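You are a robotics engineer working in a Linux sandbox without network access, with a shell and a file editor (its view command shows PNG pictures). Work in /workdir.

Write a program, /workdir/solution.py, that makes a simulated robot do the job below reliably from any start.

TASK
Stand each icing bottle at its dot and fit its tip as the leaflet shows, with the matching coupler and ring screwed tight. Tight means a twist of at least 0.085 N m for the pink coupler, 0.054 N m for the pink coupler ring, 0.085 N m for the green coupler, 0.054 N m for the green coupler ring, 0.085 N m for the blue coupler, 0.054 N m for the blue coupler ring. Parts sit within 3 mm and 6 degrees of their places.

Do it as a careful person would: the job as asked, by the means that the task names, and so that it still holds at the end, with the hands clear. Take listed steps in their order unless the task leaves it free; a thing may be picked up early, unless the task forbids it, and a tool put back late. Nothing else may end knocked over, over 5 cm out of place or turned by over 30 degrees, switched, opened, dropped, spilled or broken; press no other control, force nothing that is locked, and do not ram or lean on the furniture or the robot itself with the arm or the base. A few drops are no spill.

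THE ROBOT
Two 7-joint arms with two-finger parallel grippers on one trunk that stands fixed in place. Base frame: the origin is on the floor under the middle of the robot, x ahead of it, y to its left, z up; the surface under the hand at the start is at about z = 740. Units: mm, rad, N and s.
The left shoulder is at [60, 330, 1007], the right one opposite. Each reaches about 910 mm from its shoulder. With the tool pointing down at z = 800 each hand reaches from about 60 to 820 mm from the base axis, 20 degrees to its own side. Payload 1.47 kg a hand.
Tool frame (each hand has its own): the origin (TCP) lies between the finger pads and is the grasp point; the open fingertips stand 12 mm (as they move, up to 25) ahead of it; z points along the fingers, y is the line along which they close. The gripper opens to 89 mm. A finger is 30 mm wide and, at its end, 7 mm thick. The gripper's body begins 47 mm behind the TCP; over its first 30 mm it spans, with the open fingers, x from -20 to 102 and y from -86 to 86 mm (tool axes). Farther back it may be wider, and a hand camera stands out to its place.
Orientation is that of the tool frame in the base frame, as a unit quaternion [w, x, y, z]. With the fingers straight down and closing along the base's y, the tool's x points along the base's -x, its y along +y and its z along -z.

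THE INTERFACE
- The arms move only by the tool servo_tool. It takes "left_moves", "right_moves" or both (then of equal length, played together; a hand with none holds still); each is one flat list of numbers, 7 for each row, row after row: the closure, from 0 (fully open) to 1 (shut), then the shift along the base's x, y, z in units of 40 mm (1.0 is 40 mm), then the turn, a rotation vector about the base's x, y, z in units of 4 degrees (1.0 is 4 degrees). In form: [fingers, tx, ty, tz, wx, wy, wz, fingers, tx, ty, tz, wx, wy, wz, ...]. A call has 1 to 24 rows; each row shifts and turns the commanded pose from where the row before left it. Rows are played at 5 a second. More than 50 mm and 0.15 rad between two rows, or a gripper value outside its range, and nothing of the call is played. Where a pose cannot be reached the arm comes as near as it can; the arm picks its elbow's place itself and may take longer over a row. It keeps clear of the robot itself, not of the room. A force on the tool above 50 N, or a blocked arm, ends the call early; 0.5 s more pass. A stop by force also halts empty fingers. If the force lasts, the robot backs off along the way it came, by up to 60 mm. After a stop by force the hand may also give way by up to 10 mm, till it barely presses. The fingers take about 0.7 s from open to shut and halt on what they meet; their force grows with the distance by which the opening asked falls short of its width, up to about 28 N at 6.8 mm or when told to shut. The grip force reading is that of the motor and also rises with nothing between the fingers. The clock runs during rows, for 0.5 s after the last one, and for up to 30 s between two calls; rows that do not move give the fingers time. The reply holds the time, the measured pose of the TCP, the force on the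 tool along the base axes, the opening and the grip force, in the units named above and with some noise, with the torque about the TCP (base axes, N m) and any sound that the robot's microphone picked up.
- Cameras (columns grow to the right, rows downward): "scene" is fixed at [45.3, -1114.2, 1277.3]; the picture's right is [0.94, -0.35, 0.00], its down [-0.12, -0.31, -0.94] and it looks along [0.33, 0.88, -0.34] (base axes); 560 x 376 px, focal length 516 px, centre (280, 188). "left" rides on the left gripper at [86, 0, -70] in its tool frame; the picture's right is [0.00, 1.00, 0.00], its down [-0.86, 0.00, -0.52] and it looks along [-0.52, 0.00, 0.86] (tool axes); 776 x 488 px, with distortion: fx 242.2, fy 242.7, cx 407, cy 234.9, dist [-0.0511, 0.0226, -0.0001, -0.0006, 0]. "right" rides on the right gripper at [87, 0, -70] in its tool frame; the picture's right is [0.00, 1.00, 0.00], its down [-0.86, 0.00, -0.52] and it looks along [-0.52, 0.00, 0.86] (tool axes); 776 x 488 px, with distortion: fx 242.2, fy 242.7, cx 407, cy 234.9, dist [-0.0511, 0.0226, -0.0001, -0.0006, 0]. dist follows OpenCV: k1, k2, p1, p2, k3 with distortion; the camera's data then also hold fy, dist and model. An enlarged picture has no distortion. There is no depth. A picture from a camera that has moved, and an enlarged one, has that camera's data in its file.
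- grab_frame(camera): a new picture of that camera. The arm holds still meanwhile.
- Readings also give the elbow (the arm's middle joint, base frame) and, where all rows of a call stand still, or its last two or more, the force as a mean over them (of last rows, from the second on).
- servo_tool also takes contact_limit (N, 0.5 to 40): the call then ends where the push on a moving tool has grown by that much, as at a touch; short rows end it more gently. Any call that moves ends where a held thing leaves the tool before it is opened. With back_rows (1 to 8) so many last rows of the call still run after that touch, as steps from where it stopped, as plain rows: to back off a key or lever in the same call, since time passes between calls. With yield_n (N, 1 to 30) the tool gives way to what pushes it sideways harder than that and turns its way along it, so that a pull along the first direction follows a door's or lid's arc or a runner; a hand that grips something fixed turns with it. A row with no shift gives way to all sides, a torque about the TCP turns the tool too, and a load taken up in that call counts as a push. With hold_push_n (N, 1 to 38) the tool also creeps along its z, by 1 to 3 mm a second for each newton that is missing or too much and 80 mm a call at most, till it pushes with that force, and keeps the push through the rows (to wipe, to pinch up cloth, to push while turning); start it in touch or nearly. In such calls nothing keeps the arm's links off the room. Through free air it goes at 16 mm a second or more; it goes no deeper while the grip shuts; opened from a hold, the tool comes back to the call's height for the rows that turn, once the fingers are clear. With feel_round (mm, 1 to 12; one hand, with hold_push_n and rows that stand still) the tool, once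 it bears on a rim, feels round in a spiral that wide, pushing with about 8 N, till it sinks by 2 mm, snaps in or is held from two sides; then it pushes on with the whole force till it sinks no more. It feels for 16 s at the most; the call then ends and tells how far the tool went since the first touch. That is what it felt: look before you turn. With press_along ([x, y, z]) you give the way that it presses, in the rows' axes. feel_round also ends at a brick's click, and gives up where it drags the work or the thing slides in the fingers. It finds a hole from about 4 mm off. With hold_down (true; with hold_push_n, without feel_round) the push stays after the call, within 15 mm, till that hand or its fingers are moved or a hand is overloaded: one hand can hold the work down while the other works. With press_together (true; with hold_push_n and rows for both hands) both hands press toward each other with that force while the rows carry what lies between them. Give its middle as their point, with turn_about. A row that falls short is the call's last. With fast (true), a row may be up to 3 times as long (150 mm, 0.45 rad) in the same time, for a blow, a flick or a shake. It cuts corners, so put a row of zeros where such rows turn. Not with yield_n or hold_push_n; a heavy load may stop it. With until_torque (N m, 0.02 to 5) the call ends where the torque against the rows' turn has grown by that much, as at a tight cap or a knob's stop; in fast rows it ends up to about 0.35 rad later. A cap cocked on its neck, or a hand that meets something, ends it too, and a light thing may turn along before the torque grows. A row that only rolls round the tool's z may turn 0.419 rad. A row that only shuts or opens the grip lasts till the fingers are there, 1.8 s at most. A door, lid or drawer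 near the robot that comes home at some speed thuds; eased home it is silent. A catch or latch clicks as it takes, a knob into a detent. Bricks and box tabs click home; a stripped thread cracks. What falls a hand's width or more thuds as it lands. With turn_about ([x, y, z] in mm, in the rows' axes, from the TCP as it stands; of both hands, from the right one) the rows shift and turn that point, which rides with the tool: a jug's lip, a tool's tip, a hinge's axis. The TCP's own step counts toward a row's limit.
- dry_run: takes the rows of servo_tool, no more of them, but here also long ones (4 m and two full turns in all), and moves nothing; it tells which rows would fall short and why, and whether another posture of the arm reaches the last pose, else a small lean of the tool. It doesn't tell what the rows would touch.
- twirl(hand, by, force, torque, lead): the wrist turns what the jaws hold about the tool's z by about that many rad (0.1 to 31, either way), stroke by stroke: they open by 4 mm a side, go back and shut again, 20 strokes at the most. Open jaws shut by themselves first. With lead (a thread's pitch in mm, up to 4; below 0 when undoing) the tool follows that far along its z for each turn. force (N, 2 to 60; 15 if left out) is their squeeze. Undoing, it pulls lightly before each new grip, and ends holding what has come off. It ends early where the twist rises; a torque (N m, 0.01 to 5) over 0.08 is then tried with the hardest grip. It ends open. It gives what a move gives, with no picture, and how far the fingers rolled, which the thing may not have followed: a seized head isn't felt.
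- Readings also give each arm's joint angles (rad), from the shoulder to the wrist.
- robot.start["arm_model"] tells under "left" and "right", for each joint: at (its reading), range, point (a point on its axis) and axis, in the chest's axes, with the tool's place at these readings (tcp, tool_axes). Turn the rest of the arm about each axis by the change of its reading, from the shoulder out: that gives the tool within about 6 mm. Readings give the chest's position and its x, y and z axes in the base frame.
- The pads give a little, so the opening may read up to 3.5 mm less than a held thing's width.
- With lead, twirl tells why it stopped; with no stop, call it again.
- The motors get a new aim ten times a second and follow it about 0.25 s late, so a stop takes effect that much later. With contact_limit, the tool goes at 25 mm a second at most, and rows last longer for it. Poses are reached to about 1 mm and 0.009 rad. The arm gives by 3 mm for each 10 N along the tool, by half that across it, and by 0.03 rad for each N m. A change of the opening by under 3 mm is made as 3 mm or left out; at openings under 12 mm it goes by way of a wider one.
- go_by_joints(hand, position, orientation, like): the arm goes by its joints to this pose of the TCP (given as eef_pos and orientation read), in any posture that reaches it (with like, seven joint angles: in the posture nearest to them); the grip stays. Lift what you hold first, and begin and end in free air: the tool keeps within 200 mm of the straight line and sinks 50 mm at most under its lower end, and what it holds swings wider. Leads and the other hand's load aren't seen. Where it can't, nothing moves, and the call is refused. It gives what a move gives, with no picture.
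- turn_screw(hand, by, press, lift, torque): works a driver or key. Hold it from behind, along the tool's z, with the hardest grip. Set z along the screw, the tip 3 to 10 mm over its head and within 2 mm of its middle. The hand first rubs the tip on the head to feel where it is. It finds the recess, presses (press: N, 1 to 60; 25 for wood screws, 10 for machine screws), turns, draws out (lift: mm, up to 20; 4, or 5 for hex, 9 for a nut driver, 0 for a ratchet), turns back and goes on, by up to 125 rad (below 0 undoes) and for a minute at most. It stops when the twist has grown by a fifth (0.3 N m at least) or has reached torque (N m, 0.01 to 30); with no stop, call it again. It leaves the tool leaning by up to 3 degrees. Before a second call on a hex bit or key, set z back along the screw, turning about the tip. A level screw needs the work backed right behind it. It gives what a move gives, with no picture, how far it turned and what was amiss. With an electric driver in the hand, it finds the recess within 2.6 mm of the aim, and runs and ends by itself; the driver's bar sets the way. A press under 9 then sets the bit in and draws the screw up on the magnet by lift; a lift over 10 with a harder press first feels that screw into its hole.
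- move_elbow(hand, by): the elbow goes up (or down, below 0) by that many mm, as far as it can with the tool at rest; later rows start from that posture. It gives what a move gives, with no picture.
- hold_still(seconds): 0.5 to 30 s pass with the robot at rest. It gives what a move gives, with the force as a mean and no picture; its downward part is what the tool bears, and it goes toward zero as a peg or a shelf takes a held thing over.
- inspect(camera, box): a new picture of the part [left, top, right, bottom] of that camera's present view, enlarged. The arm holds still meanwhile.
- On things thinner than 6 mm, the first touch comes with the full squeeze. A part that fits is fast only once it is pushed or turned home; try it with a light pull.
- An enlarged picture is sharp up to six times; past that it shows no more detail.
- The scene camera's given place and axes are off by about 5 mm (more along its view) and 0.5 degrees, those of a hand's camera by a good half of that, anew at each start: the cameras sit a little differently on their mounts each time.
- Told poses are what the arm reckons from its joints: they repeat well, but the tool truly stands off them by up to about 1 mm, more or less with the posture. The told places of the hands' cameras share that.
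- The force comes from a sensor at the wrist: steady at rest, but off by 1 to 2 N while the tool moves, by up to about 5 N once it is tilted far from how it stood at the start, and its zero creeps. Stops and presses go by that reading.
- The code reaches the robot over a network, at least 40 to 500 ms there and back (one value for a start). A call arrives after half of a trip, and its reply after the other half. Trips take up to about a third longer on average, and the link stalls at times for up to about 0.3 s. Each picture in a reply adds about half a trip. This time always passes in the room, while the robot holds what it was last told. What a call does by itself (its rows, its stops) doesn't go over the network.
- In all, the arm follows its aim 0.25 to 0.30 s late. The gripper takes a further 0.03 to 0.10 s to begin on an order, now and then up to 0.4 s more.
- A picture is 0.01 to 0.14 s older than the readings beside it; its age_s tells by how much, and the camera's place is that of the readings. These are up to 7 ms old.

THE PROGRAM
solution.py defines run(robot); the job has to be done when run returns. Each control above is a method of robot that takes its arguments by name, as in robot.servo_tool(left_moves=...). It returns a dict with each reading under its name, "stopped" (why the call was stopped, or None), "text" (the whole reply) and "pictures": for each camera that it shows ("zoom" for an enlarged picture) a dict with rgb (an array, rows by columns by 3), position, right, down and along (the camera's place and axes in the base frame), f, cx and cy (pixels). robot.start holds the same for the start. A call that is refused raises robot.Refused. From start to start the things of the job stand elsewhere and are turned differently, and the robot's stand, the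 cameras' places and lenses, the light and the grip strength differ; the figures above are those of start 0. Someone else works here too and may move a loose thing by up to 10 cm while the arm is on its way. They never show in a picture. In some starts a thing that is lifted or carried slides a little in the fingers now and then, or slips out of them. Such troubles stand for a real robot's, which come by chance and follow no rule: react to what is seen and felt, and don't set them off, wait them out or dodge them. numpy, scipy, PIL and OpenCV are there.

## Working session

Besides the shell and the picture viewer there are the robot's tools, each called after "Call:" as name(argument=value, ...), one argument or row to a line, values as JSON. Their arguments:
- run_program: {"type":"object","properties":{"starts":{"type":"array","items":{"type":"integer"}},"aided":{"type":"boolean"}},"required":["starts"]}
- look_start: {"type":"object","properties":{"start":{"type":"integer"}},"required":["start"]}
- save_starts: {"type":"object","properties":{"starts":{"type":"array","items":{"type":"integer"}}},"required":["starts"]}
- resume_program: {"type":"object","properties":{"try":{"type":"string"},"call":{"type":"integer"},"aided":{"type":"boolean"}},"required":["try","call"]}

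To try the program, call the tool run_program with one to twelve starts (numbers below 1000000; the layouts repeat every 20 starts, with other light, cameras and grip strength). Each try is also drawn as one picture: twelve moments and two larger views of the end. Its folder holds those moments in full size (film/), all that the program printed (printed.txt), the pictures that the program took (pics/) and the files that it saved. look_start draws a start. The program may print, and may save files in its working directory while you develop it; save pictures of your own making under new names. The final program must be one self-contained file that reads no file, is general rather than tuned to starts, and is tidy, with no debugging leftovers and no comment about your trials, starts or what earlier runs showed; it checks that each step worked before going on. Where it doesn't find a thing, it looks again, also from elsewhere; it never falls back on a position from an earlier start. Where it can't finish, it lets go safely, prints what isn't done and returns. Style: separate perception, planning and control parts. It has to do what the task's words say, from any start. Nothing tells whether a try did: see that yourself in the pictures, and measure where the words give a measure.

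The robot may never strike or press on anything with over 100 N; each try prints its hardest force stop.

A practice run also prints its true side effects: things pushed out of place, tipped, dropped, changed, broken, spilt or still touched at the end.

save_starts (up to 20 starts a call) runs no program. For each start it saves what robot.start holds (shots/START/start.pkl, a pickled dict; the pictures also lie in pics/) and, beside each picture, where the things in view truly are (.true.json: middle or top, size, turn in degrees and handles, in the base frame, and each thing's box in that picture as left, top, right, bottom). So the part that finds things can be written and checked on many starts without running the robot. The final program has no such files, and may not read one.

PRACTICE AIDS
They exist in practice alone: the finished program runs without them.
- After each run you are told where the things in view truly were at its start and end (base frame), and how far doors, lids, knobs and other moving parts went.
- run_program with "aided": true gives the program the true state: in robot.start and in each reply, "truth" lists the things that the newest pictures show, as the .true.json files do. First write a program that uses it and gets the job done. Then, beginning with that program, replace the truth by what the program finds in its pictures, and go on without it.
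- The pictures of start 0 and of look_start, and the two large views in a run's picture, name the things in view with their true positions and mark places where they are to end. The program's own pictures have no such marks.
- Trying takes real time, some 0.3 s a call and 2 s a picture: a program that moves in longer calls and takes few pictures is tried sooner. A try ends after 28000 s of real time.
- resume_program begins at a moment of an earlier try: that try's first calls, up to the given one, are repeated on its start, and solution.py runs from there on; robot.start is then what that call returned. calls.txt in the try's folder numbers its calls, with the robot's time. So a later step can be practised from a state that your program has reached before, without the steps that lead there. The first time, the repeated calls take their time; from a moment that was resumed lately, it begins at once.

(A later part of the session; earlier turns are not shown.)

```bash
cd /workdir && ls && wc -l src/*.py && cat src/00_head.py src/10_geometry.py src/20_models.py
```

```text
detail.txt
dev
pics
runs
shots
solution.py
src
src_v1
start0
tools
view
   27 src/00_head.py
   98 src/10_geometry.py
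  281 src/20_models.py
  226 src/30_views.py
  105 src/32_fit.py
  144 src/34_search.py
  120 src/36_scene.py
  391 src/40_planning.py
  153 src/50_control.py
  389 src/60_job.py
 1934 total
"""Stand three icing bottles at their dots and fit each with its coupler, tip and ring.

The file has five parts: geometry, models of the things, perception, planning and control,
followed by the job that ties them together. Lengths are in mm, angles in rad.
"""
import copy
import itertools
import math
from dataclasses import dataclass, replace

import cv2
import numpy as np
from scipy.optimize import least_squares
from scipy.spatial import cKDTree
from scipy.spatial.transform import Rotation

TABLE = 740.0
FULL_OPENING = 88.9
UP = np.array([0.0, 0.0, 1.0])
COLOURS = ("pink", "green", "blue")
LEAFLET_TIPS = {"pink": "gold", "green": "copper", "blue": "steel"}
LEAFLET_STEPS = ("bottle", "coupler", "tip", "ring")


class Trouble(Exception):
    """A step did not work out; the job looks again and makes a new attempt."""


# ======================================================================================
# Geometry
# ======================================================================================

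def rotation(vector):
    return cv2.Rodrigues(np.asarray(vector, float))[0]


def rotation_vector(matrix):
    return Rotation.from_matrix(matrix).as_rotvec()


def wrapped(angle, period=2 * math.pi):
    return (angle + period / 2) % period - period / 2


def bearing(vector):
    return math.atan2(vector[1], vector[0])


def flat_distance(a, b):
    return math.hypot(a[0] - b[0], a[1] - b[1])


def margin_round(points, margin):
    """The points with a margin on all four sides."""
    return np.concatenate([points + [x, y, 0] for x in (-margin, margin) for y in (-margin, margin)])


class Pose:
    """A rigid placement: the origin and the axes (as columns) of one frame in another."""

    def __init__(self, origin=(0, 0, 0), axes=np.eye(3)):
        self.origin = np.array(origin, float)
        self.axes = np.array(axes, float)

    @classmethod
    def upright(cls, origin, yaw=0.0):
        return cls(origin, rotation([0, 0, yaw]))

    def __matmul__(self, other):
        return Pose(self.outward(other.origin), self.axes @ other.axes)

    def inverse(self):
        return Pose(-self.origin @ self.axes, self.axes.T)

    def outward(self, points):
        return np.asarray(points, float) @ self.axes.T + self.origin

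    def inward(self, points):
        return (np.asarray(points, float) - self.origin) @ self.axes

    def shifted(self, by):
        return Pose(self.origin + by, self.axes)

    @property
    def yaw(self):
        return bearing(self.axes[:, 0])

    @property
    def lean(self):
        return math.acos(np.clip(self.axes[2, 2], -1, 1))


@dataclass(frozen=True)
class Stance:
    """A pose of a hand whose fingers close along a level line.

    `heading` is the direction of the camera's side of the hand. It is not wrapped, so it also
    says which way the wrist has rolled. `tilt` leans the fingers toward the heading.
    """
    point: np.ndarray
    heading: float
    tilt: float = 0.0

    @property
    def pose(self):
        axes = rotation([0, 0, self.heading]) @ rotation([0, -self.tilt, 0])
        return Pose(self.point, axes * [1, -1, -1])

    @property
    def height(self):
        return self.point[2]

    def shifted(self, by):
        return replace(self, point=self.point + by)

    def at_height(self, z):
        return replace(self, point=np.array([self.point[0], self.point[1], z]))

    def steps_to(self, goal, shift, turn):
        """Evenly spaced stances up to and including the goal."""
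        way, roll, lean = goal.point - self.point, goal.heading - self.heading, goal.tilt - self.tilt
        count = max(1, math.ceil(max(np.linalg.norm(way) / shift, math.hypot(roll, lean) / turn)))
        return [Stance(self.point + way * share, self.heading + roll * share, self.tilt + lean * share)
                for share in np.arange(1, count + 1) / count]


# ======================================================================================
# Models of the parts, the stand and the hand
# ======================================================================================

def outline_of(corners, spacing):
    """Middles and spans of short pieces along a closed polygon."""
    middles, spans = [], []
    for start, end in zip(corners, np.roll(corners, -1, 0)):
        count = math.ceil(np.linalg.norm(end - start) / spacing)
        middles += [start + (end - start) * (i + 0.5) / count for i in range(count)]
        spans += [(end - start) / count] * count
    return np.array(middles), np.array(spans)


class Solid:
    """A body made by sweeping a profile round its own z axis; z = 0 is its foot.

    A profile row is (height, half width, corner radius, edge, paint). A corner radius of None
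    makes the section round. The edge at that row is SHARP (always seen), SMOOTH (seen as an
    outline) or RAGGED (of no use), and `paint` is the look of the surface up to the next row.
    The rows run up the outside and then down the bore. `crown` is a closed line of points along a
    toothed rim, and `period` the turn after which the body looks the same again.
    """
    RAGGED, SMOOTH, SHARP = range(3)

    def __init__(self, rows, period=0.0, crown=None):
        self.period = period
        self._crown = np.zeros((2, 0, 3)) if crown is None else outline_of(crown, 1.0)
        rows = [(z, half, half if corner is None else corner, edge, paint) for z, half, corner, edge, paint in rows]
        self.height = max(row[0] for row in rows)
        self.radius = max(row[1] for row in rows)
        self.square = any(row[1] != row[2] for row in rows)
        top = next(i for i, row in enumerate(rows) if row[0] == self.height)
        self._outside = np.array([row[:3] for row in rows[:top + 1]], float).T
        self._bore = np.array([row[:2] for row in rows[:top:-1]], float).T
        self._build_mesh(self._divided(rows, self.height / 20 + 1.5))

    def _divided(self, rows, longest):
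        divided = []
        for row, following in zip(rows, rows[1:] + rows[:1]):
            start, end = np.array(row[:3], float), np.array(following[:3], float)
            count = math.ceil(np.linalg.norm((end - start)[:2]) / longest) if row[4] else 1
            divided += [(*(start + (end - start) * i / count), self.SMOOTH if i else row[3], row[4])
                        for i in range(count)]
        return divided

    def _section(self):
        """Corner offsets and outward directions of the vertices of one section."""
        if not self.square:
            angles = np.arange(48) * math.pi / 24
            return np.zeros((48, 2)), np.column_stack([np.cos(angles), np.sin(angles)])
        quarter = [(1 + 1j, np.exp(1j * a)) for a in np.linspace(0, math.pi / 2, 9)]
        quarter += [(x + 1j, 1j) for x in np.linspace(1, -1, 10)[1:-1]]
        whole = np.concatenate([np.array(quarter) * 1j ** k for k in range(4)])
        return [np.column_stack([column.real, column.imag]) for column in whole.T]

    def _build_mesh(self, rows):
        z, half, corner, edge, paint = (np.array(column) for column in zip(*rows))
        offsets, directions = self._section()
        flat = (half - corner + 1e-3)[:, None, None] * offsets + corner[:, None, None] * directions
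        here = np.dstack([flat, np.repeat(z[:, None], len(offsets), 1)])
        beside, above = np.roll(here, -1, 1), np.roll(here, -1, 0)
        across = np.roll(beside, -1, 0)
        self._middles = ((here + beside + above + across) / 4).reshape(-1, 3)
        self._areas = np.cross(across - here, above - beside).reshape(-1, 3) / 2
        self._paints = np.repeat(paint, len(offsets))
        faces = np.arange(len(self._middles)).reshape(here.shape[:2])
        self._edge_middles = np.concatenate([here + beside, here + above]).reshape(-1, 3) / 2
        self._edge_spans = np.concatenate([beside - here, above - here]).reshape(-1, 3)
        self._edge_faces = np.array([np.tile(faces.ravel(), 2),
                                     np.concatenate([np.roll(faces, 1, 0), np.roll(faces, 1, 1)]).ravel()])
        self._edge_kinds = np.concatenate([np.repeat(edge, len(offsets)),
                                           np.where(self._paints == "", self.RAGGED, self.SMOOTH)])
        self._edge_kinds[np.abs(self._edge_spans).sum(1) < 0.05] = self.RAGGED
        self.skin = here[:int(np.argmax(z)) + 1, ::3].reshape(-1, 3)

    def contains(self, points):
        z = points[..., 2]
        half, corner = (np.interp(z, self._outside[0], row) for row in self._outside[1:])
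        beyond = np.maximum(np.abs(points[..., :2]) - (half - corner)[..., None], 0)
        within = np.hypot(beyond[..., 0], beyond[..., 1]) < corner - 0.15
        filled = np.hypot(points[..., 0], points[..., 1]) > np.interp(z, *self._bore) + 0.1
        return within & filled & (z > 0.1) & (z < self.height - 0.1)

    def hides(self, points, eye):
        """Which of the points, given in the body's frame, the body hides from the eye."""
        middle, size = UP * self.height / 2, math.hypot(self.radius, self.height / 2) + 2
        rays = eye - points
        rays /= np.linalg.norm(rays, axis=1, keepdims=True)
        nearest = np.sum((middle - points) * rays, axis=1)
        near = np.linalg.norm(points + rays * nearest[:, None] - middle, axis=1) < size
        first, last = np.maximum(nearest[near] - size, 0.5), np.maximum(nearest[near] + size, 0.5)
        depths = first[:, None] + (last - first)[:, None] * np.linspace(0, 1, 28) ** 1.6
        hidden = np.zeros(len(points), bool)
        hidden[near] = self.contains(points[near, None] + rays[near, None] * depths[..., None]).any(1)
        return hidden

    def _facing(self, eye):
        rays = eye - self._middles
        return np.sum(rays * self._areas, axis=1) / (np.linalg.norm(rays, axis=1) + 1e-9)

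    def edges(self, eye):
        """Middles and spans of the outline and of the sharp edges that face the eye."""
        front = (self._facing(eye) > 0)[self._edge_faces]
        outline = (front[0] != front[1]) & (self._edge_kinds != self.RAGGED)
        shown = outline | (front[0] & (self._edge_kinds == self.SHARP))
        return np.concatenate([[self._edge_middles[shown], self._edge_spans[shown]], self._crown], axis=1)

    def spins(self, step):
        """Turns about its own axis, `step` degrees apart, that make it look different."""
        return np.arange(0, self.period + 1e-3 - math.radians(step), math.radians(step)) if self.period else [0.0]

    def faces(self, eye):
        """Points and paints spread evenly over the painted surface that faces the eye."""
        total = np.cumsum(np.maximum(self._facing(eye), 0) * ~np.isin(self._paints, ("", "mirror")))
        chosen = np.searchsorted(total, (np.arange(120) * 0.618034) % 1 * total[-1] + 1e-9)
        return self._middles[chosen], self._paints[chosen]


def bottle_solid(paint):
    sharp, smooth, ragged = Solid.SHARP, Solid.SMOOTH, Solid.RAGGED
    return Solid([(0, 19.3, 5.6, smooth, paint), (2.7, 22, 8.3, smooth, paint), (65.3, 22, 8.3, sharp, "white"),
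                  (72.5, 22, 8.3, smooth, "white"), (74.6, 21, 8.3, smooth, "white"), (80, 13.5, None, smooth, "white"),
                  (92, 13.5, None, smooth, "white"), (94, 12.7, None, sharp, "white"), (94, 11, None, sharp, ""),
                  (81, 11, None, ragged, paint), (80.9, 0, None, ragged, ""), (0, 0, None, ragged, "")],
                 period=math.pi / 2)


def coupler_solid(paint):
    sharp, smooth, ragged = Solid.SHARP, Solid.SMOOTH, Solid.RAGGED
    return Solid([(0, 17.7, None, smooth, paint), (14.8, 17.7, None, smooth, paint), (16, 17.1, None, smooth, paint),
                  (16.01, 9.8, None, ragged, paint), (25, 9.7, None, smooth, paint), (25.01, 7.4, None, ragged, paint),
                  (35, 5.8, None, sharp, paint), (35, 4.4, None, sharp, ""), (13, 4.4, None, ragged, ""),
                  (12.9, 13.7, None, ragged, ""), (0, 13.7, None, sharp, paint)])


def ring_solid(paint):
    sharp, smooth, ragged = Solid.SHARP, Solid.SMOOTH, Solid.RAGGED
    return Solid([(0, 14.2, None, smooth, paint), (1, 14.8, None, smooth, paint), (11.8, 14.8, None, smooth, paint),
                  (13, 14.2, None, sharp, paint), (13, 9.6, None, sharp, ""), (10, 9.6, None, ragged, ""),
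                  (9.9, 12.2, None, ragged, ""), (0, 12.2, None, sharp, paint)])


def tip_solid(paint):
    sharp, smooth, ragged = Solid.SHARP, Solid.SMOOTH, Solid.RAGGED
    flange = [(0, 10.5, None, smooth, paint), (1.2, 10.5, None, sharp, paint)]
    bore = [(25, 0, None, ragged, ""), (2, 0, None, ragged, ""), (0, 8.6, None, sharp, paint)]
    if paint == "steel":
        return Solid([*flange, (1.21, 9.15, None, sharp, "mirror"), (11, 9.15, None, smooth, "mirror"),
                      (34, 2.8, None, sharp, "mirror"), (34, 2.2, None, sharp, ""), *bore])
    angles = np.arange(48) * math.pi / 24
    if paint == "gold":   # the star has six teeth, the leaf two points
        period, top, z = math.pi / 3, 5.3, 34 - 48 / math.pi * np.abs(wrapped(angles, math.pi / 3))
    else:
        period, top, z = math.pi, 4.6, 34 - 9 * np.abs(np.sin(angles))
    radius, notch = np.interp(z, [11, 34], [8.95, top - 0.2]), np.interp(26, [11, 34], [9.15, top])
    return Solid([*flange, (1.21, 9.15, None, sharp, paint), (11, 9.15, None, smooth, paint),
                  (26, notch, None, ragged, ""), (34, top, None, ragged, ""), (34, top, None, ragged, ""),
                  (25.1, notch, None, ragged, ""), *bore],
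                 period, np.column_stack([radius * np.cos(angles), radius * np.sin(angles), z]))


@dataclass(frozen=True)
class Kind:
    """What the job needs to know about one kind of part."""
    solid: object       # makes its Solid from a paint
    seat: float         # height of its foot above the pocket's floor when it is home
    entry: float        # the same when it rests loose on its thread
    approach: float     # height above the pocket's floor of what it has to pass first
    width: float        # between the fingers
    grip: float         # height on the part at which the fingertips take it
    lying: tuple        # the leans (degrees) at which it can lie on a table
    rights: float       # the lean (degrees) from which it drops back onto its foot
    touch: float = 3.0  # N with which it is set down
    pitch: float = 0.0  # of its thread
    twist: float = 0.0  # N m with which it is tightened


KINDS = {
    "bottle": Kind(bottle_solid, seat=0, entry=0, approach=30, width=44, grip=45, lying=(90,), rights=14, touch=8),
    "coupler": Kind(coupler_solid, seat=82, entry=90, approach=94, width=36, grip=3, lying=(90, 121), rights=42,
                    touch=4, pitch=4, twist=0.2),
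    "tip": Kind(tip_solid, seat=107, entry=107, approach=117, width=18, grip=3, lying=(100,), rights=25),
    "ring": Kind(ring_solid, seat=99, entry=105, approach=141, width=30, grip=2, lying=(90, 180), rights=45,
                 pitch=3, twist=0.14),
}


class Part:
    """One loose part, with where it was last seen."""

    def __init__(self, step, colour):
        self.step, self.colour, self.kind = step, colour, KINDS[step]
        self.paint = LEAFLET_TIPS[colour] if step == "tip" else colour
        self.name = f"{self.paint} {step}"
        self.solid = self.kind.solid(self.paint)
        self.pose = None       # where it was last seen
        self.lost = False      # it has to be looked for again
        self.mounted = False   # on its place in the stand, though perhaps not tight yet
        self.done = False
        self.attempts = 0

    @property
    def middle(self):
        return self.pose.outward(UP * self.solid.height / 2)

    @property
    def skin(self):
        return self.pose.outward(self.solid.skin)

    @property
    def stands(self):
        return self.pose.lean < 0.5

    @property
    def lies(self):
        return 0.5 < self.pose.lean < 2.6

    def resting(self, place, yaw, lean=0.0):
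        """Its pose with its middle over `place`, a point of the surface that it rests on."""
        axes = rotation([0, 0, yaw]) @ rotation([0, lean, 0])
        middle = axes[:, 2] * self.solid.height / 2
        return Pose(place - np.array([middle[0], middle[1], np.min(self.solid.skin @ axes[2])]), axes)


class StandBody:
    """The block with three square pockets in a row and a coloured dot beside each."""
    HALF = np.array([130.0, 50.0])
    TOP, RIM, FLOOR, PITCH = 36.0, 34.8, 6.0, 85.0
    POCKET_Y, POCKET_HALF, DOT_Y, DOT_RADIUS = 10.0, 22.6, -33.0, 9.0

    def __init__(self, colours):
        self.places = dict(zip(colours, (-self.PITCH, 0.0, self.PITCH)))
        square = np.array([[1, 1, 0], [-1, 1, 0], [-1, -1, 0], [1, -1, 0]])
        circle = np.array([[math.cos(a), math.sin(a), 0] for a in np.arange(24) * math.pi / 12])
        shapes = [square * [*self.HALF, 0] + UP * self.RIM]
        for x in self.places.values():
            shapes += [square * self.POCKET_HALF + [x, self.POCKET_Y, self.RIM],
                       circle * self.DOT_RADIUS + [x, self.DOT_Y, self.TOP]]
        self._edges = [np.concatenate(column) for column in zip(*(outline_of(shape, 6) for shape in shapes))]
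        self._dots = np.concatenate([circle[::3] * 5 + [x, self.DOT_Y, self.TOP] for x in self.places.values()])
        self._paints = np.repeat(list(self.places), 8)
        self.skin = np.array([[x, y, z] for x in np.linspace(-130, 130, 27) for y in np.linspace(-50, 50, 11)
                              for z in (0, 18, 36) if z == 36 or abs(x) == 130 or abs(y) == 50], float)

    def pocket(self, colour):
        return np.array([self.places[colour], self.POCKET_Y, self.FLOOR])

    def hides(self, points, eye):
        share = (self.TOP - points[:, 2:]) / (eye[2] - points[:, 2:])
        x, y = (points + (eye - points) * share)[:, :2].T
        on_block = (np.abs(x) < self.HALF[0]) & (np.abs(y) < self.HALF[1])
        in_pocket = np.maximum(np.abs(wrapped(x, self.PITCH)), np.abs(y - self.POCKET_Y)) < self.POCKET_HALF
        return (points[:, 2] < self.RIM - 1) & on_block & ~in_pocket

    def edges(self, eye):
        return self._edges

    def faces(self, eye):
        return self._dots, self._paints


def fingertip_reach(width):
    """How far the fingertips stand ahead of the TCP; they swing on 55 mm links."""
    return math.sqrt(55 ** 2 - (width / 2 - 9) ** 2) - 30.04


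def hand_boxes(width):
    """The hand as boxes (low corner, high corner) in the tool frame."""
    tip, inner = fingertip_reach(width), width / 2
    finger = [((-16, inner, tip - 12), (16, inner + 7, tip)),
              ((-16, inner, tip - 32), (16, inner + 13, tip - 12)),
              ((-16, inner, tip - 50), (16, inner + 30, tip - 32)),
              ((-16, inner + 4, tip - 75), (16, inner + 42, tip - 50))]
    mirrored = [((lo[0], -hi[1], lo[2]), (hi[0], -lo[1], hi[2])) for lo, hi in finger]
    body = [((-20, -60, -77), (36, 60, -47)), ((-38, -62, -150), (38, 62, -77)),
            ((-62, -18, -135), (-38, 18, -90)), ((-48, -48, -300), (48, 48, -150))]
    camera = [((66, -22, -108), (118, 22, -56)), ((38, -22, -140), (100, 22, -100))]
    return np.array(finger + mirrored + body + camera, float)
```

```bash
cd /workdir && cat src/40_planning.py
```

```text
# ======================================================================================
# Planning: which hand takes a part, how it holds it, and along which way
# ======================================================================================

class Reach:
    """Where one arm can hold its hand."""
    UPPER, FORE, HAND, WRIST = 299.0, 354.0, 247.0, 76.0
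    LENGTH, ROLL = 649.0, 2.6

    def __init__(self, shoulder):
        self.shoulder = shoulder

    def wrist(self, stance):
        along = stance.pose.axes[:, 2]
        behind = stance.point - self.HAND * along
        aside = np.cross(along, np.cross(behind - self.shoulder, along))
        return behind - self.WRIST * aside / np.linalg.norm(aside)

    def spare(self, stance):
        """How much farther the arm could stretch; nothing where it is cramped or its wrist would flip over."""
        span = self.wrist(stance) - self.shoulder
        length = np.linalg.norm(span)
        if span[0] < 70 or not 140 < length < self.LENGTH:
            return 0.0
        dip = math.acos((length ** 2 + self.FORE ** 2 - self.UPPER ** 2) / (2 * length * self.FORE))
        forearm = rotation([0, 0, bearing(span)]) @ rotation([0, dip - math.asin(span[2] / length), 0])
        ahead, aside, up = stance.pose.axes[:, 2] @ forearm
        return self.LENGTH - length if ahead < math.cos(0.4) and abs(math.atan2(aside, -up)) < 1.4 else 0.0

    def outward(self, point):
        return bearing(point - self.shoulder)

    def headings(self, point, first=None, count=24):
        """Those of `count` evenly spread headings to which the wrist can roll at this point."""
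        outward = self.outward(point)
        rolls = wrapped((0 if first is None else first - outward) + np.arange(count) * 2 * math.pi / count)
        return outward + rolls[np.abs(rolls) < self.ROLL]


class Linkage:
    """The joints of one arm. The robot moves them as little as it can, which tells where the elbow will go."""

    def __init__(self, model, chest):
        self.zero, self.axes = np.array(model["at"]), np.array(model["axis"])
        self.points = np.array(model["point"]) + chest
        self.tool = Pose(np.array(model["tcp"]) + chest, np.transpose(model["tool_axes"]))

    def _posture(self, angles):
        """The tool's pose, its Jacobian (m and rad), and how far the elbow stands out to its own side."""
        link, points, axes = Pose(), [], []
        for point, axis, angle in zip(self.points, self.axes, angles - self.zero):
            points.append(link.outward(point))
            axes.append(link.axes @ axis)
            turn = rotation(axis * angle)
            link = link @ Pose(point - turn @ point, turn)
        tool = link @ self.tool
        jacobian = np.hstack([np.cross(axes, tool.origin - points) / 1000, axes]).T
        return tool, jacobian, points[3][1] * np.sign(points[0][1])

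    def _moved(self, angles, goal):
        for _ in range(2):
            tool, jacobian, _ = self._posture(angles)
            error = np.concatenate([(goal.origin - tool.origin) / 1000, rotation_vector(goal.axes @ tool.axes.T)])
            angles = angles + jacobian.T @ np.linalg.solve(jacobian @ jacobian.T + 1e-4 * np.eye(6), error)
        return angles

    def sway(self, angles, stances):
        """How far the elbow stands out at most while the hand goes through the stances."""
        postures = itertools.accumulate((stance.pose for stance in stances), self._moved, initial=angles)
        return max(self._posture(posture)[2] for posture in postures)

    def tucked(self, angles):
        """Joint angles for the same pose of the tool with the elbow a little farther in."""
        tool, jacobian, _ = self._posture(angles)
        idle = 0.15 * np.linalg.svd(jacobian)[2][-1]
        return self._moved(min(angles + idle, angles - idle, key=lambda posture: self._posture(posture)[2]), tool)


@dataclass(frozen=True)
class Grasp:
    """One way for one hand to take a part."""
    side: str
    stance: Stance
    opening: float
    cost: float
    true: bool   # across the part's middle and square to its axis

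    def resembles(self, other):
        mine, theirs = self.stance, other.stance
        return (self.side == other.side and np.linalg.norm(mine.point - theirs.point) < 15
                and abs(mine.heading - theirs.heading) < 0.6 and abs(mine.tilt - theirs.tilt) < 0.4)


@dataclass(frozen=True)
class Transfer:
    """A grasp, and the stance in which the part is let go: on its berth or, without one, on the table."""
    grasp: Grasp
    setting: Stance
    cost: float
    berth: Berth = None


def cheapest(options, count=None):
    """The workable ones among the grasps or transfers, best first."""
    return sorted((option for option in options if option.cost < math.inf), key=lambda option: option.cost)[:count]


def box_gaps(points, pose, boxes):
    """How far each box, given in the frame of the pose, is from the table and from the nearest point."""
    local = pose.inward(points)
    local = local[np.all((local > boxes[:, 0].min(0) - 40) & (local < boxes[:, 1].max(0) + 40), axis=1), None]
    outside = np.maximum(np.maximum(boxes[:, 0] - local, local - boxes[:, 1]), 0)
    return np.minimum(np.sqrt(np.min(np.sum(outside ** 2, axis=2), axis=0, initial=40 ** 2)), bottoms(pose, boxes) - TABLE)


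def bottoms(pose, boxes):
    return pose.origin[2] + np.minimum(boxes[:, 0] * pose.axes[2], boxes[:, 1] * pose.axes[2]).sum(1)


def fingertip_stance(spot, heading, tilt, width, ground):
    """The stance in which the fingertips close on the spot, with their lower corner clear of the ground."""
    pinch = [-np.clip(12 * tilt, -9, 9), 0, fingertip_reach(width) - 6]
    stance = Stance(spot - Stance(np.zeros(3), heading, tilt).pose.outward(pinch), heading, tilt)
    return stance.shifted(UP * max(0, ground + 2 - bottoms(stance.pose, hand_boxes(width)[:8]).min()))


def grip_stance(part, heading, tilt, rise=0.0):
    spot = part.pose.outward(UP * (part.kind.grip + rise + (6 if part.stands else 4)))
    return fingertip_stance(spot, heading, tilt, part.kind.width, part.skin[:, 2].min())


def slant(hold):
    """The tilt of the hand at which the part that it holds stands upright."""
    return math.atan2(hold.axes[0, 2], -hold.axes[2, 2])


def setting_stance(hold, point, heading):
    """The stance that stands a held part upright with its foot on the point."""
    return Stance(point - Stance(np.zeros(3), heading, slant(hold)).pose.outward(hold.origin), heading, slant(hold))


def leaning_stances(part, grasp, lean):
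    """The stances that put a part back at this lean, on the table or just above it, after a swing of the hand."""
    hold = grasp.pose.inverse() @ part.pose
    for tilt in {wrapped(slant(hold) + lean), wrapped(slant(hold) - lean)}:
        hand = Stance(np.zeros(3), grasp.heading, tilt).pose
        skin = (hand @ hold).outward(part.solid.skin)
        drop = max(0, skin[:, 2].min() + 2 - bottoms(hand, hand_boxes(part.kind.width + 12)[:8]).min())
        if drop < 9:
            offset = [*skin.mean(0)[:2], skin[:, 2].min() - drop]
            yield Stance(np.array([*part.middle[:2], TABLE]) - offset, grasp.heading, tilt)


def square_heading(hold, yaw):
    """A heading at which the sides of the held part lie along the yaw."""
    return yaw - (setting_stance(hold, np.zeros(3), 0.0).pose @ hold).yaw


class Planner:
    TILTS = np.radians([0, 15, 30, 45, 60, -15, -30, -45])
    MARGINS = np.array([1.5, 4, 6, 6] * 2 + [8] * 6)  # for each of the hand's boxes
    HOVER = 22.0

    def __init__(self, scene, reaches):
        self.scene, self.reaches = scene, reaches

    def obstacles(self, without=None):
        return np.concatenate([pose.outward(body.skin) for body, pose in self.scene.things(without)]
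                              + [self.scene.fixtures])

    def effort(self, side, stance, opening, points, rise=115):
        """How awkward a stance is, from which the hand also has to rise; infinite if it will not do."""
        if not -0.8 < stance.tilt < 1.4:
            return math.inf
        reach = self.reaches[side]
        spare = min(reach.spare(stance), reach.spare(stance.shifted(UP * rise)))
        if spare < 8 or (stance.tilt and reach.wrist(stance)[1] > max(self.scene.wall - 150, stance.point[1])):
            return math.inf
        gaps = box_gaps(points, stance.pose, hand_boxes(opening))
        if np.any(gaps < self.MARGINS):
            return math.inf
        roll = abs(stance.heading - reach.outward(stance.point))
        return np.sum(self.MARGINS / gaps) * 2 + 60 / spare + 5 * abs(stance.tilt) + 0.3 * roll

    # ---- taking ----

    def grasp(self, side, stance, width, points, true):
        """The grasp in this stance, with as much play between the fingers as there is room for."""
        for play, penalty in ((18, 0), (10, 3)):
            effort = self.effort(side, stance, width + play, points)
            if effort < math.inf:
                break
        return Grasp(side, stance, width + play, effort + penalty, true)

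    def true_grasps(self, part, points):
        for side, reach in self.reaches.items():
            if part.lies:
                headings = reach.headings(part.middle, bearing(part.pose.axes[:, 2]), 2)
            else:
                headings = reach.headings(part.middle, *((part.pose.yaw, 4) if part.solid.square else ()))
            for heading, tilt in itertools.product(headings, self.TILTS[:5] if part.stands else self.TILTS):
                stance = grip_stance(part, heading, tilt)
                if box_gaps(part.skin, stance.pose, hand_boxes(part.kind.width)[8:]).min() > 4:
                    yield self.grasp(side, stance, part.kind.width, points, True)

    def rough_grasps(self, part, points):
        """Grasps for a part in a tight spot: any way round, and with the fingers perhaps off its middle."""
        skin = part.skin
        for side, reach in self.reaches.items():
            for heading in reach.headings(part.middle, bearing(part.pose.axes[:, 2]), 36):
                frame = Pose.upright(part.middle, heading)
                along, across, _ = frame.inward(skin).T
                width, leeway = np.ptp(across), max(np.ptp(along) / 2 - 15, 11)
                for share, tilt in itertools.product((0, -0.6, 0.6, -1, 1), (0, -0.35, 0.35)) if width < 66 else ():
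                    spot = frame.outward([share * leeway, across.min() + width / 2, -4])
                    stance = fingertip_stance(spot, heading, tilt, width, skin[:, 2].min())
                    grasp = self.grasp(side, stance, width, points, False)
                    yield replace(grasp, cost=grasp.cost + 4 * abs(share) + width / 10)

    # ---- moving on ----

    def homings(self, part, grasps, points):
        """The transfers that take a standing part to its berth."""
        berth, tried = self.scene.berth(part), set()
        for grasp in grasps:
            if (grasp.side, grasp.stance.tilt) in tried:
                continue
            tried.add((grasp.side, grasp.stance.tilt))
            hold = grasp.stance.pose.inverse() @ part.pose
            square = () if berth.yaw is None else (square_heading(hold, berth.yaw), 4)
            rise, options = max(berth.lead_in + self.HOVER, TABLE + 125 - berth.point[2]), []
            for heading in self.reaches[grasp.side].headings(berth.point, *square):
                setting = setting_stance(hold, berth.point, heading)
                effort = self.effort(grasp.side, setting, part.kind.width + 12, points, rise)
                turn = 0.4 * abs(heading - grasp.stance.heading)
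                options.append(Transfer(grasp, setting, grasp.cost + effort + turn, berth))
            yield from cheapest(options, 1)

    def rightings(self, part, grasps, points):
        """The transfers that stand a fallen part up where it lies; one that is upside down goes onto its side."""
        if self.scene.room_at(part.middle[None], points)[0] < part.solid.radius + 15:
            return
        leans = np.radians([0, part.kind.rights / 2, part.kind.rights] if part.lies else [90, 100, 110])
        for grasp, (penalty, lean) in itertools.product(grasps, enumerate(leans)):
            for setting in leaning_stances(part, grasp.stance, lean):
                effort = self.effort(grasp.side, setting, part.kind.width + 12, points)
                yield Transfer(grasp, setting, grasp.cost + effort + 5 * penalty)

    def advances(self, part, grasps, points):
        return cheapest((self.homings if part.stands else self.rightings)(part, grasps, points), 8)

    def open_spots(self, place, points):
        """Roomy spots, spread over the table and away from the place; those that both hands reach come first."""
        spots = self.scene.bare[::3]
        distances = [np.linalg.norm((spots - reach.shoulder)[:, :2], axis=1) for reach in self.reaches.values()]
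        room, chosen = self.scene.room_at(spots, points), [place]
        costs = np.abs(np.min(distances, axis=0) - 470) + np.max(distances, axis=0) / 4 + 4 * np.maximum(90 - room, 0)
        for _ in range(10):
            costs = costs + 1e4 * (np.linalg.norm((spots - chosen[-1])[:, :2], axis=1) < 80)
            chosen.append(spots[np.argmin(costs)])
        return chosen[1:]

    def shifts(self, part, grasps, points):
        """The transfers that move a part, as it stands or lies, to an open spot."""
        foot = np.array([*part.middle[:2], part.skin[:, 2].min()])
        spots = self.open_spots(foot, points)
        for side, reach in self.reaches.items():
            for grasp in cheapest((grasp for grasp in grasps if grasp.side == side), 2):
                for penalty, spot in enumerate(spots):
                    for heading in reach.headings(spot, count=12):
                        turn = heading - grasp.stance.heading
                        point = spot + rotation([0, 0, turn]) @ (grasp.stance.point - foot)
                        setting = Stance(point, heading, grasp.stance.tilt)
                        effort = self.effort(side, setting, grasp.opening, points)
                        yield Transfer(grasp, setting, grasp.cost + effort + 0.4 * abs(turn) + 0.3 * penalty)

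    def helps(self, part, shift, points):
        """Whether the part can be advanced from where the shift leaves it."""
        moved = copy.copy(part)
        moved.pose = shift.setting.pose @ shift.grasp.stance.pose.inverse() @ part.pose
        return bool(self.advances(moved, cheapest(self.true_grasps(moved, points), 40), points))

    def transfers(self, part, stances, busy):
        """The ways to move the part on, best first.

        A part that stands goes home, and one that has fallen is righted. Where neither can be
        done, it is first shifted to a better spot.
        """
        def ranked(grasps):
            return cheapest(replace(grasp, cost=grasp.cost + (grasp.side != busy)
                                    + 0.4 * abs(grasp.stance.heading - stances[grasp.side].heading)) for grasp in grasps)

        points = self.obstacles(without=part)
        grasps = ranked(self.true_grasps(part, points))
        yield from self.advances(part, grasps, points)
        shifts = cheapest(self.shifts(part, grasps, points), 150)
        yield from itertools.islice((shift for shift in shifts if self.helps(part, shift, points)), 8)
        yield from cheapest(self.shifts(part, grasps or ranked(self.rough_grasps(part, points)), points), 8)

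    # ---- getting about ----

    def route(self, side, start, goal, opening, part=None, hold=None):
        """Stances that take the hand, and what it holds, up, across and down to the goal."""
        reach, points, boxes = self.reaches[side], self.obstacles(without=part), hand_boxes(opening)
        if part:
            skin = hold.outward(part.solid.skin)
            boxes = np.concatenate([boxes, [[skin.min(0), skin.max(0)]]])
        loose = [other.skin[:, 2].max() for other in self.scene.placed(without=part) if not other.mounted]
        floor = max(loose + [TABLE + 35]) + 20
        detours = itertools.product(range(0, 260, 20), (0, 80, 160, -80))
        for rise, pull in sorted(detours, key=lambda detour: detour[0] + abs(detour[1])):
            first, last = (end.shifted(UP * max(0, floor + rise - bottoms(end.pose, boxes).min()))
                           for end in (start, goal))
            middle = Stance((first.point + last.point) / 2 - [pull, 0, 0], (first.heading + last.heading) / 2,
                            0.0 if pull else (first.tilt + last.tilt) / 2)
            way = first.steps_to(middle, 20, 0.15) + middle.steps_to(last, 20, 0.15)
            if all(reach.spare(stance) > 0 and box_gaps(points, stance.pose, boxes).min() > 15 for stance in way):
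                return [first, middle, last, goal] if pull else [first, last, goal]
        raise Trouble("there is no clear way for the hand")

    def elbow_room(self, side):
        """How far the elbow may stand out; until the room has been seen, no farther than the shoulder."""
        shoulder = abs(self.reaches[side].shoulder[1])
        if self.scene.wall is None:
            return shoulder + 15
        return np.clip(self.scene.wall - 135, shoulder + 10, shoulder + 150) if side == "left" else shoulder + 150

    def parking(self, side):
        """A stance out of the other hand's way and well above everything."""
        reach = self.reaches[side]
        aside = min(570.0, self.scene.wall - 140) if side == "left" else -570.0
        ahead = math.sqrt(max(330 ** 2 - (aside - reach.shoulder[1]) ** 2, 0))
        return Stance(np.array([reach.shoulder[0] + ahead, aside, TABLE + 270]), 0.0)

    def nearer_first(self, place, busy):
        return sorted(self.reaches,
                      key=lambda side: flat_distance(place, self.reaches[side].shoulder) - 120 * (side == busy))

    def above(self, side, place, height):
        """The point at that height over the table, as near to the place as the arm comfortably reaches."""
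        shoulder = self.reaches[side].shoulder
        share = np.clip(flat_distance(place, shoulder), 330, 600) / flat_distance(place, shoulder)
        return np.array([*(shoulder + (place - shoulder) * share)[:2], TABLE + height])

    def stand_views(self, busy):
        """Sides and stances from which to see the three stacks, with the camera on the side of the dots."""
        pose = self.scene.stand_pose
        side = self.nearer_first(pose.origin, busy)[0]
        point = self.above(side, pose.origin, 225)
        for turn in (0, 0.8, -0.8):
            heading = min(self.reaches[side].headings(point),
                          key=lambda heading: abs(wrapped(heading - pose.yaw + math.pi / 2 - turn)))
            yield side, Stance(point, heading)

    def lookouts(self, side):
        """Stances from which one hand sees its half of the table from all sides."""
        sign = 1 if side == "left" else -1
        for roll, x, y, z in ((135, 460, 230, 260), (81, 480, 130, 190), (27, 450, 250, 160),
                              (-27, 480, 200, 250), (-81, 460, 300, 200), (-135, 430, 220, 160)):
            point = np.array([x, sign * y, TABLE + z], float)
            yield Stance(point, self.reaches[side].outward(point) - sign * math.radians(roll))

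    def search_stances(self, place, busy):
        """Sides, stances and radii from which to look for something that was last seen at the place."""
        sides = self.nearer_first(place, busy)
        for roll, height, radius in ((0, 220, 220), (1.6, 250, 300), (-1.6, 250, 400)):
            point = self.above(sides[0], place, height)
            yield sides[0], Stance(point, self.reaches[sides[0]].outward(point) + roll), radius
        for side in sides:
            for stance in self.lookouts(side):
                yield side, stance, 1000

    def overlook(self, part, busy):
        """The side and the upright stance for a close look at a loose part, along its axis if it lies."""
        points, options = self.obstacles(), []
        for (side, reach), height in itertools.product(self.reaches.items(), (100, 140, 190, 240)):
            point = self.above(side, part.middle, height)
            for heading in reach.headings(point, *((bearing(part.pose.axes[:, 2]), 2) if part.lies else (None, 4))):
                cost = self.effort(side, Stance(point, heading), FULL_OPENING, points, 0) + 3 * (side != busy)
                options.append((cost + (height + flat_distance(point, part.middle)) / 10, side, Stance(point, heading)))
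        return min(options, key=lambda option: option[0])[1:]

    def twirling(self, part, side, present):
        """The side and the upright stance for screwing the part down; the hand at work if it reaches well."""
        stances = {side: grip_stance(part, present.heading, 0.0, 2)}
        for other, reach in self.reaches.items():
            stances.setdefault(other, grip_stance(part, reach.outward(part.middle), 0.0, 2))
        best = max(stances, key=lambda s: min(self.reaches[s].spare(stances[s].shifted(UP * 60)), 12) + (s == side))
        return best, stances[best]
```

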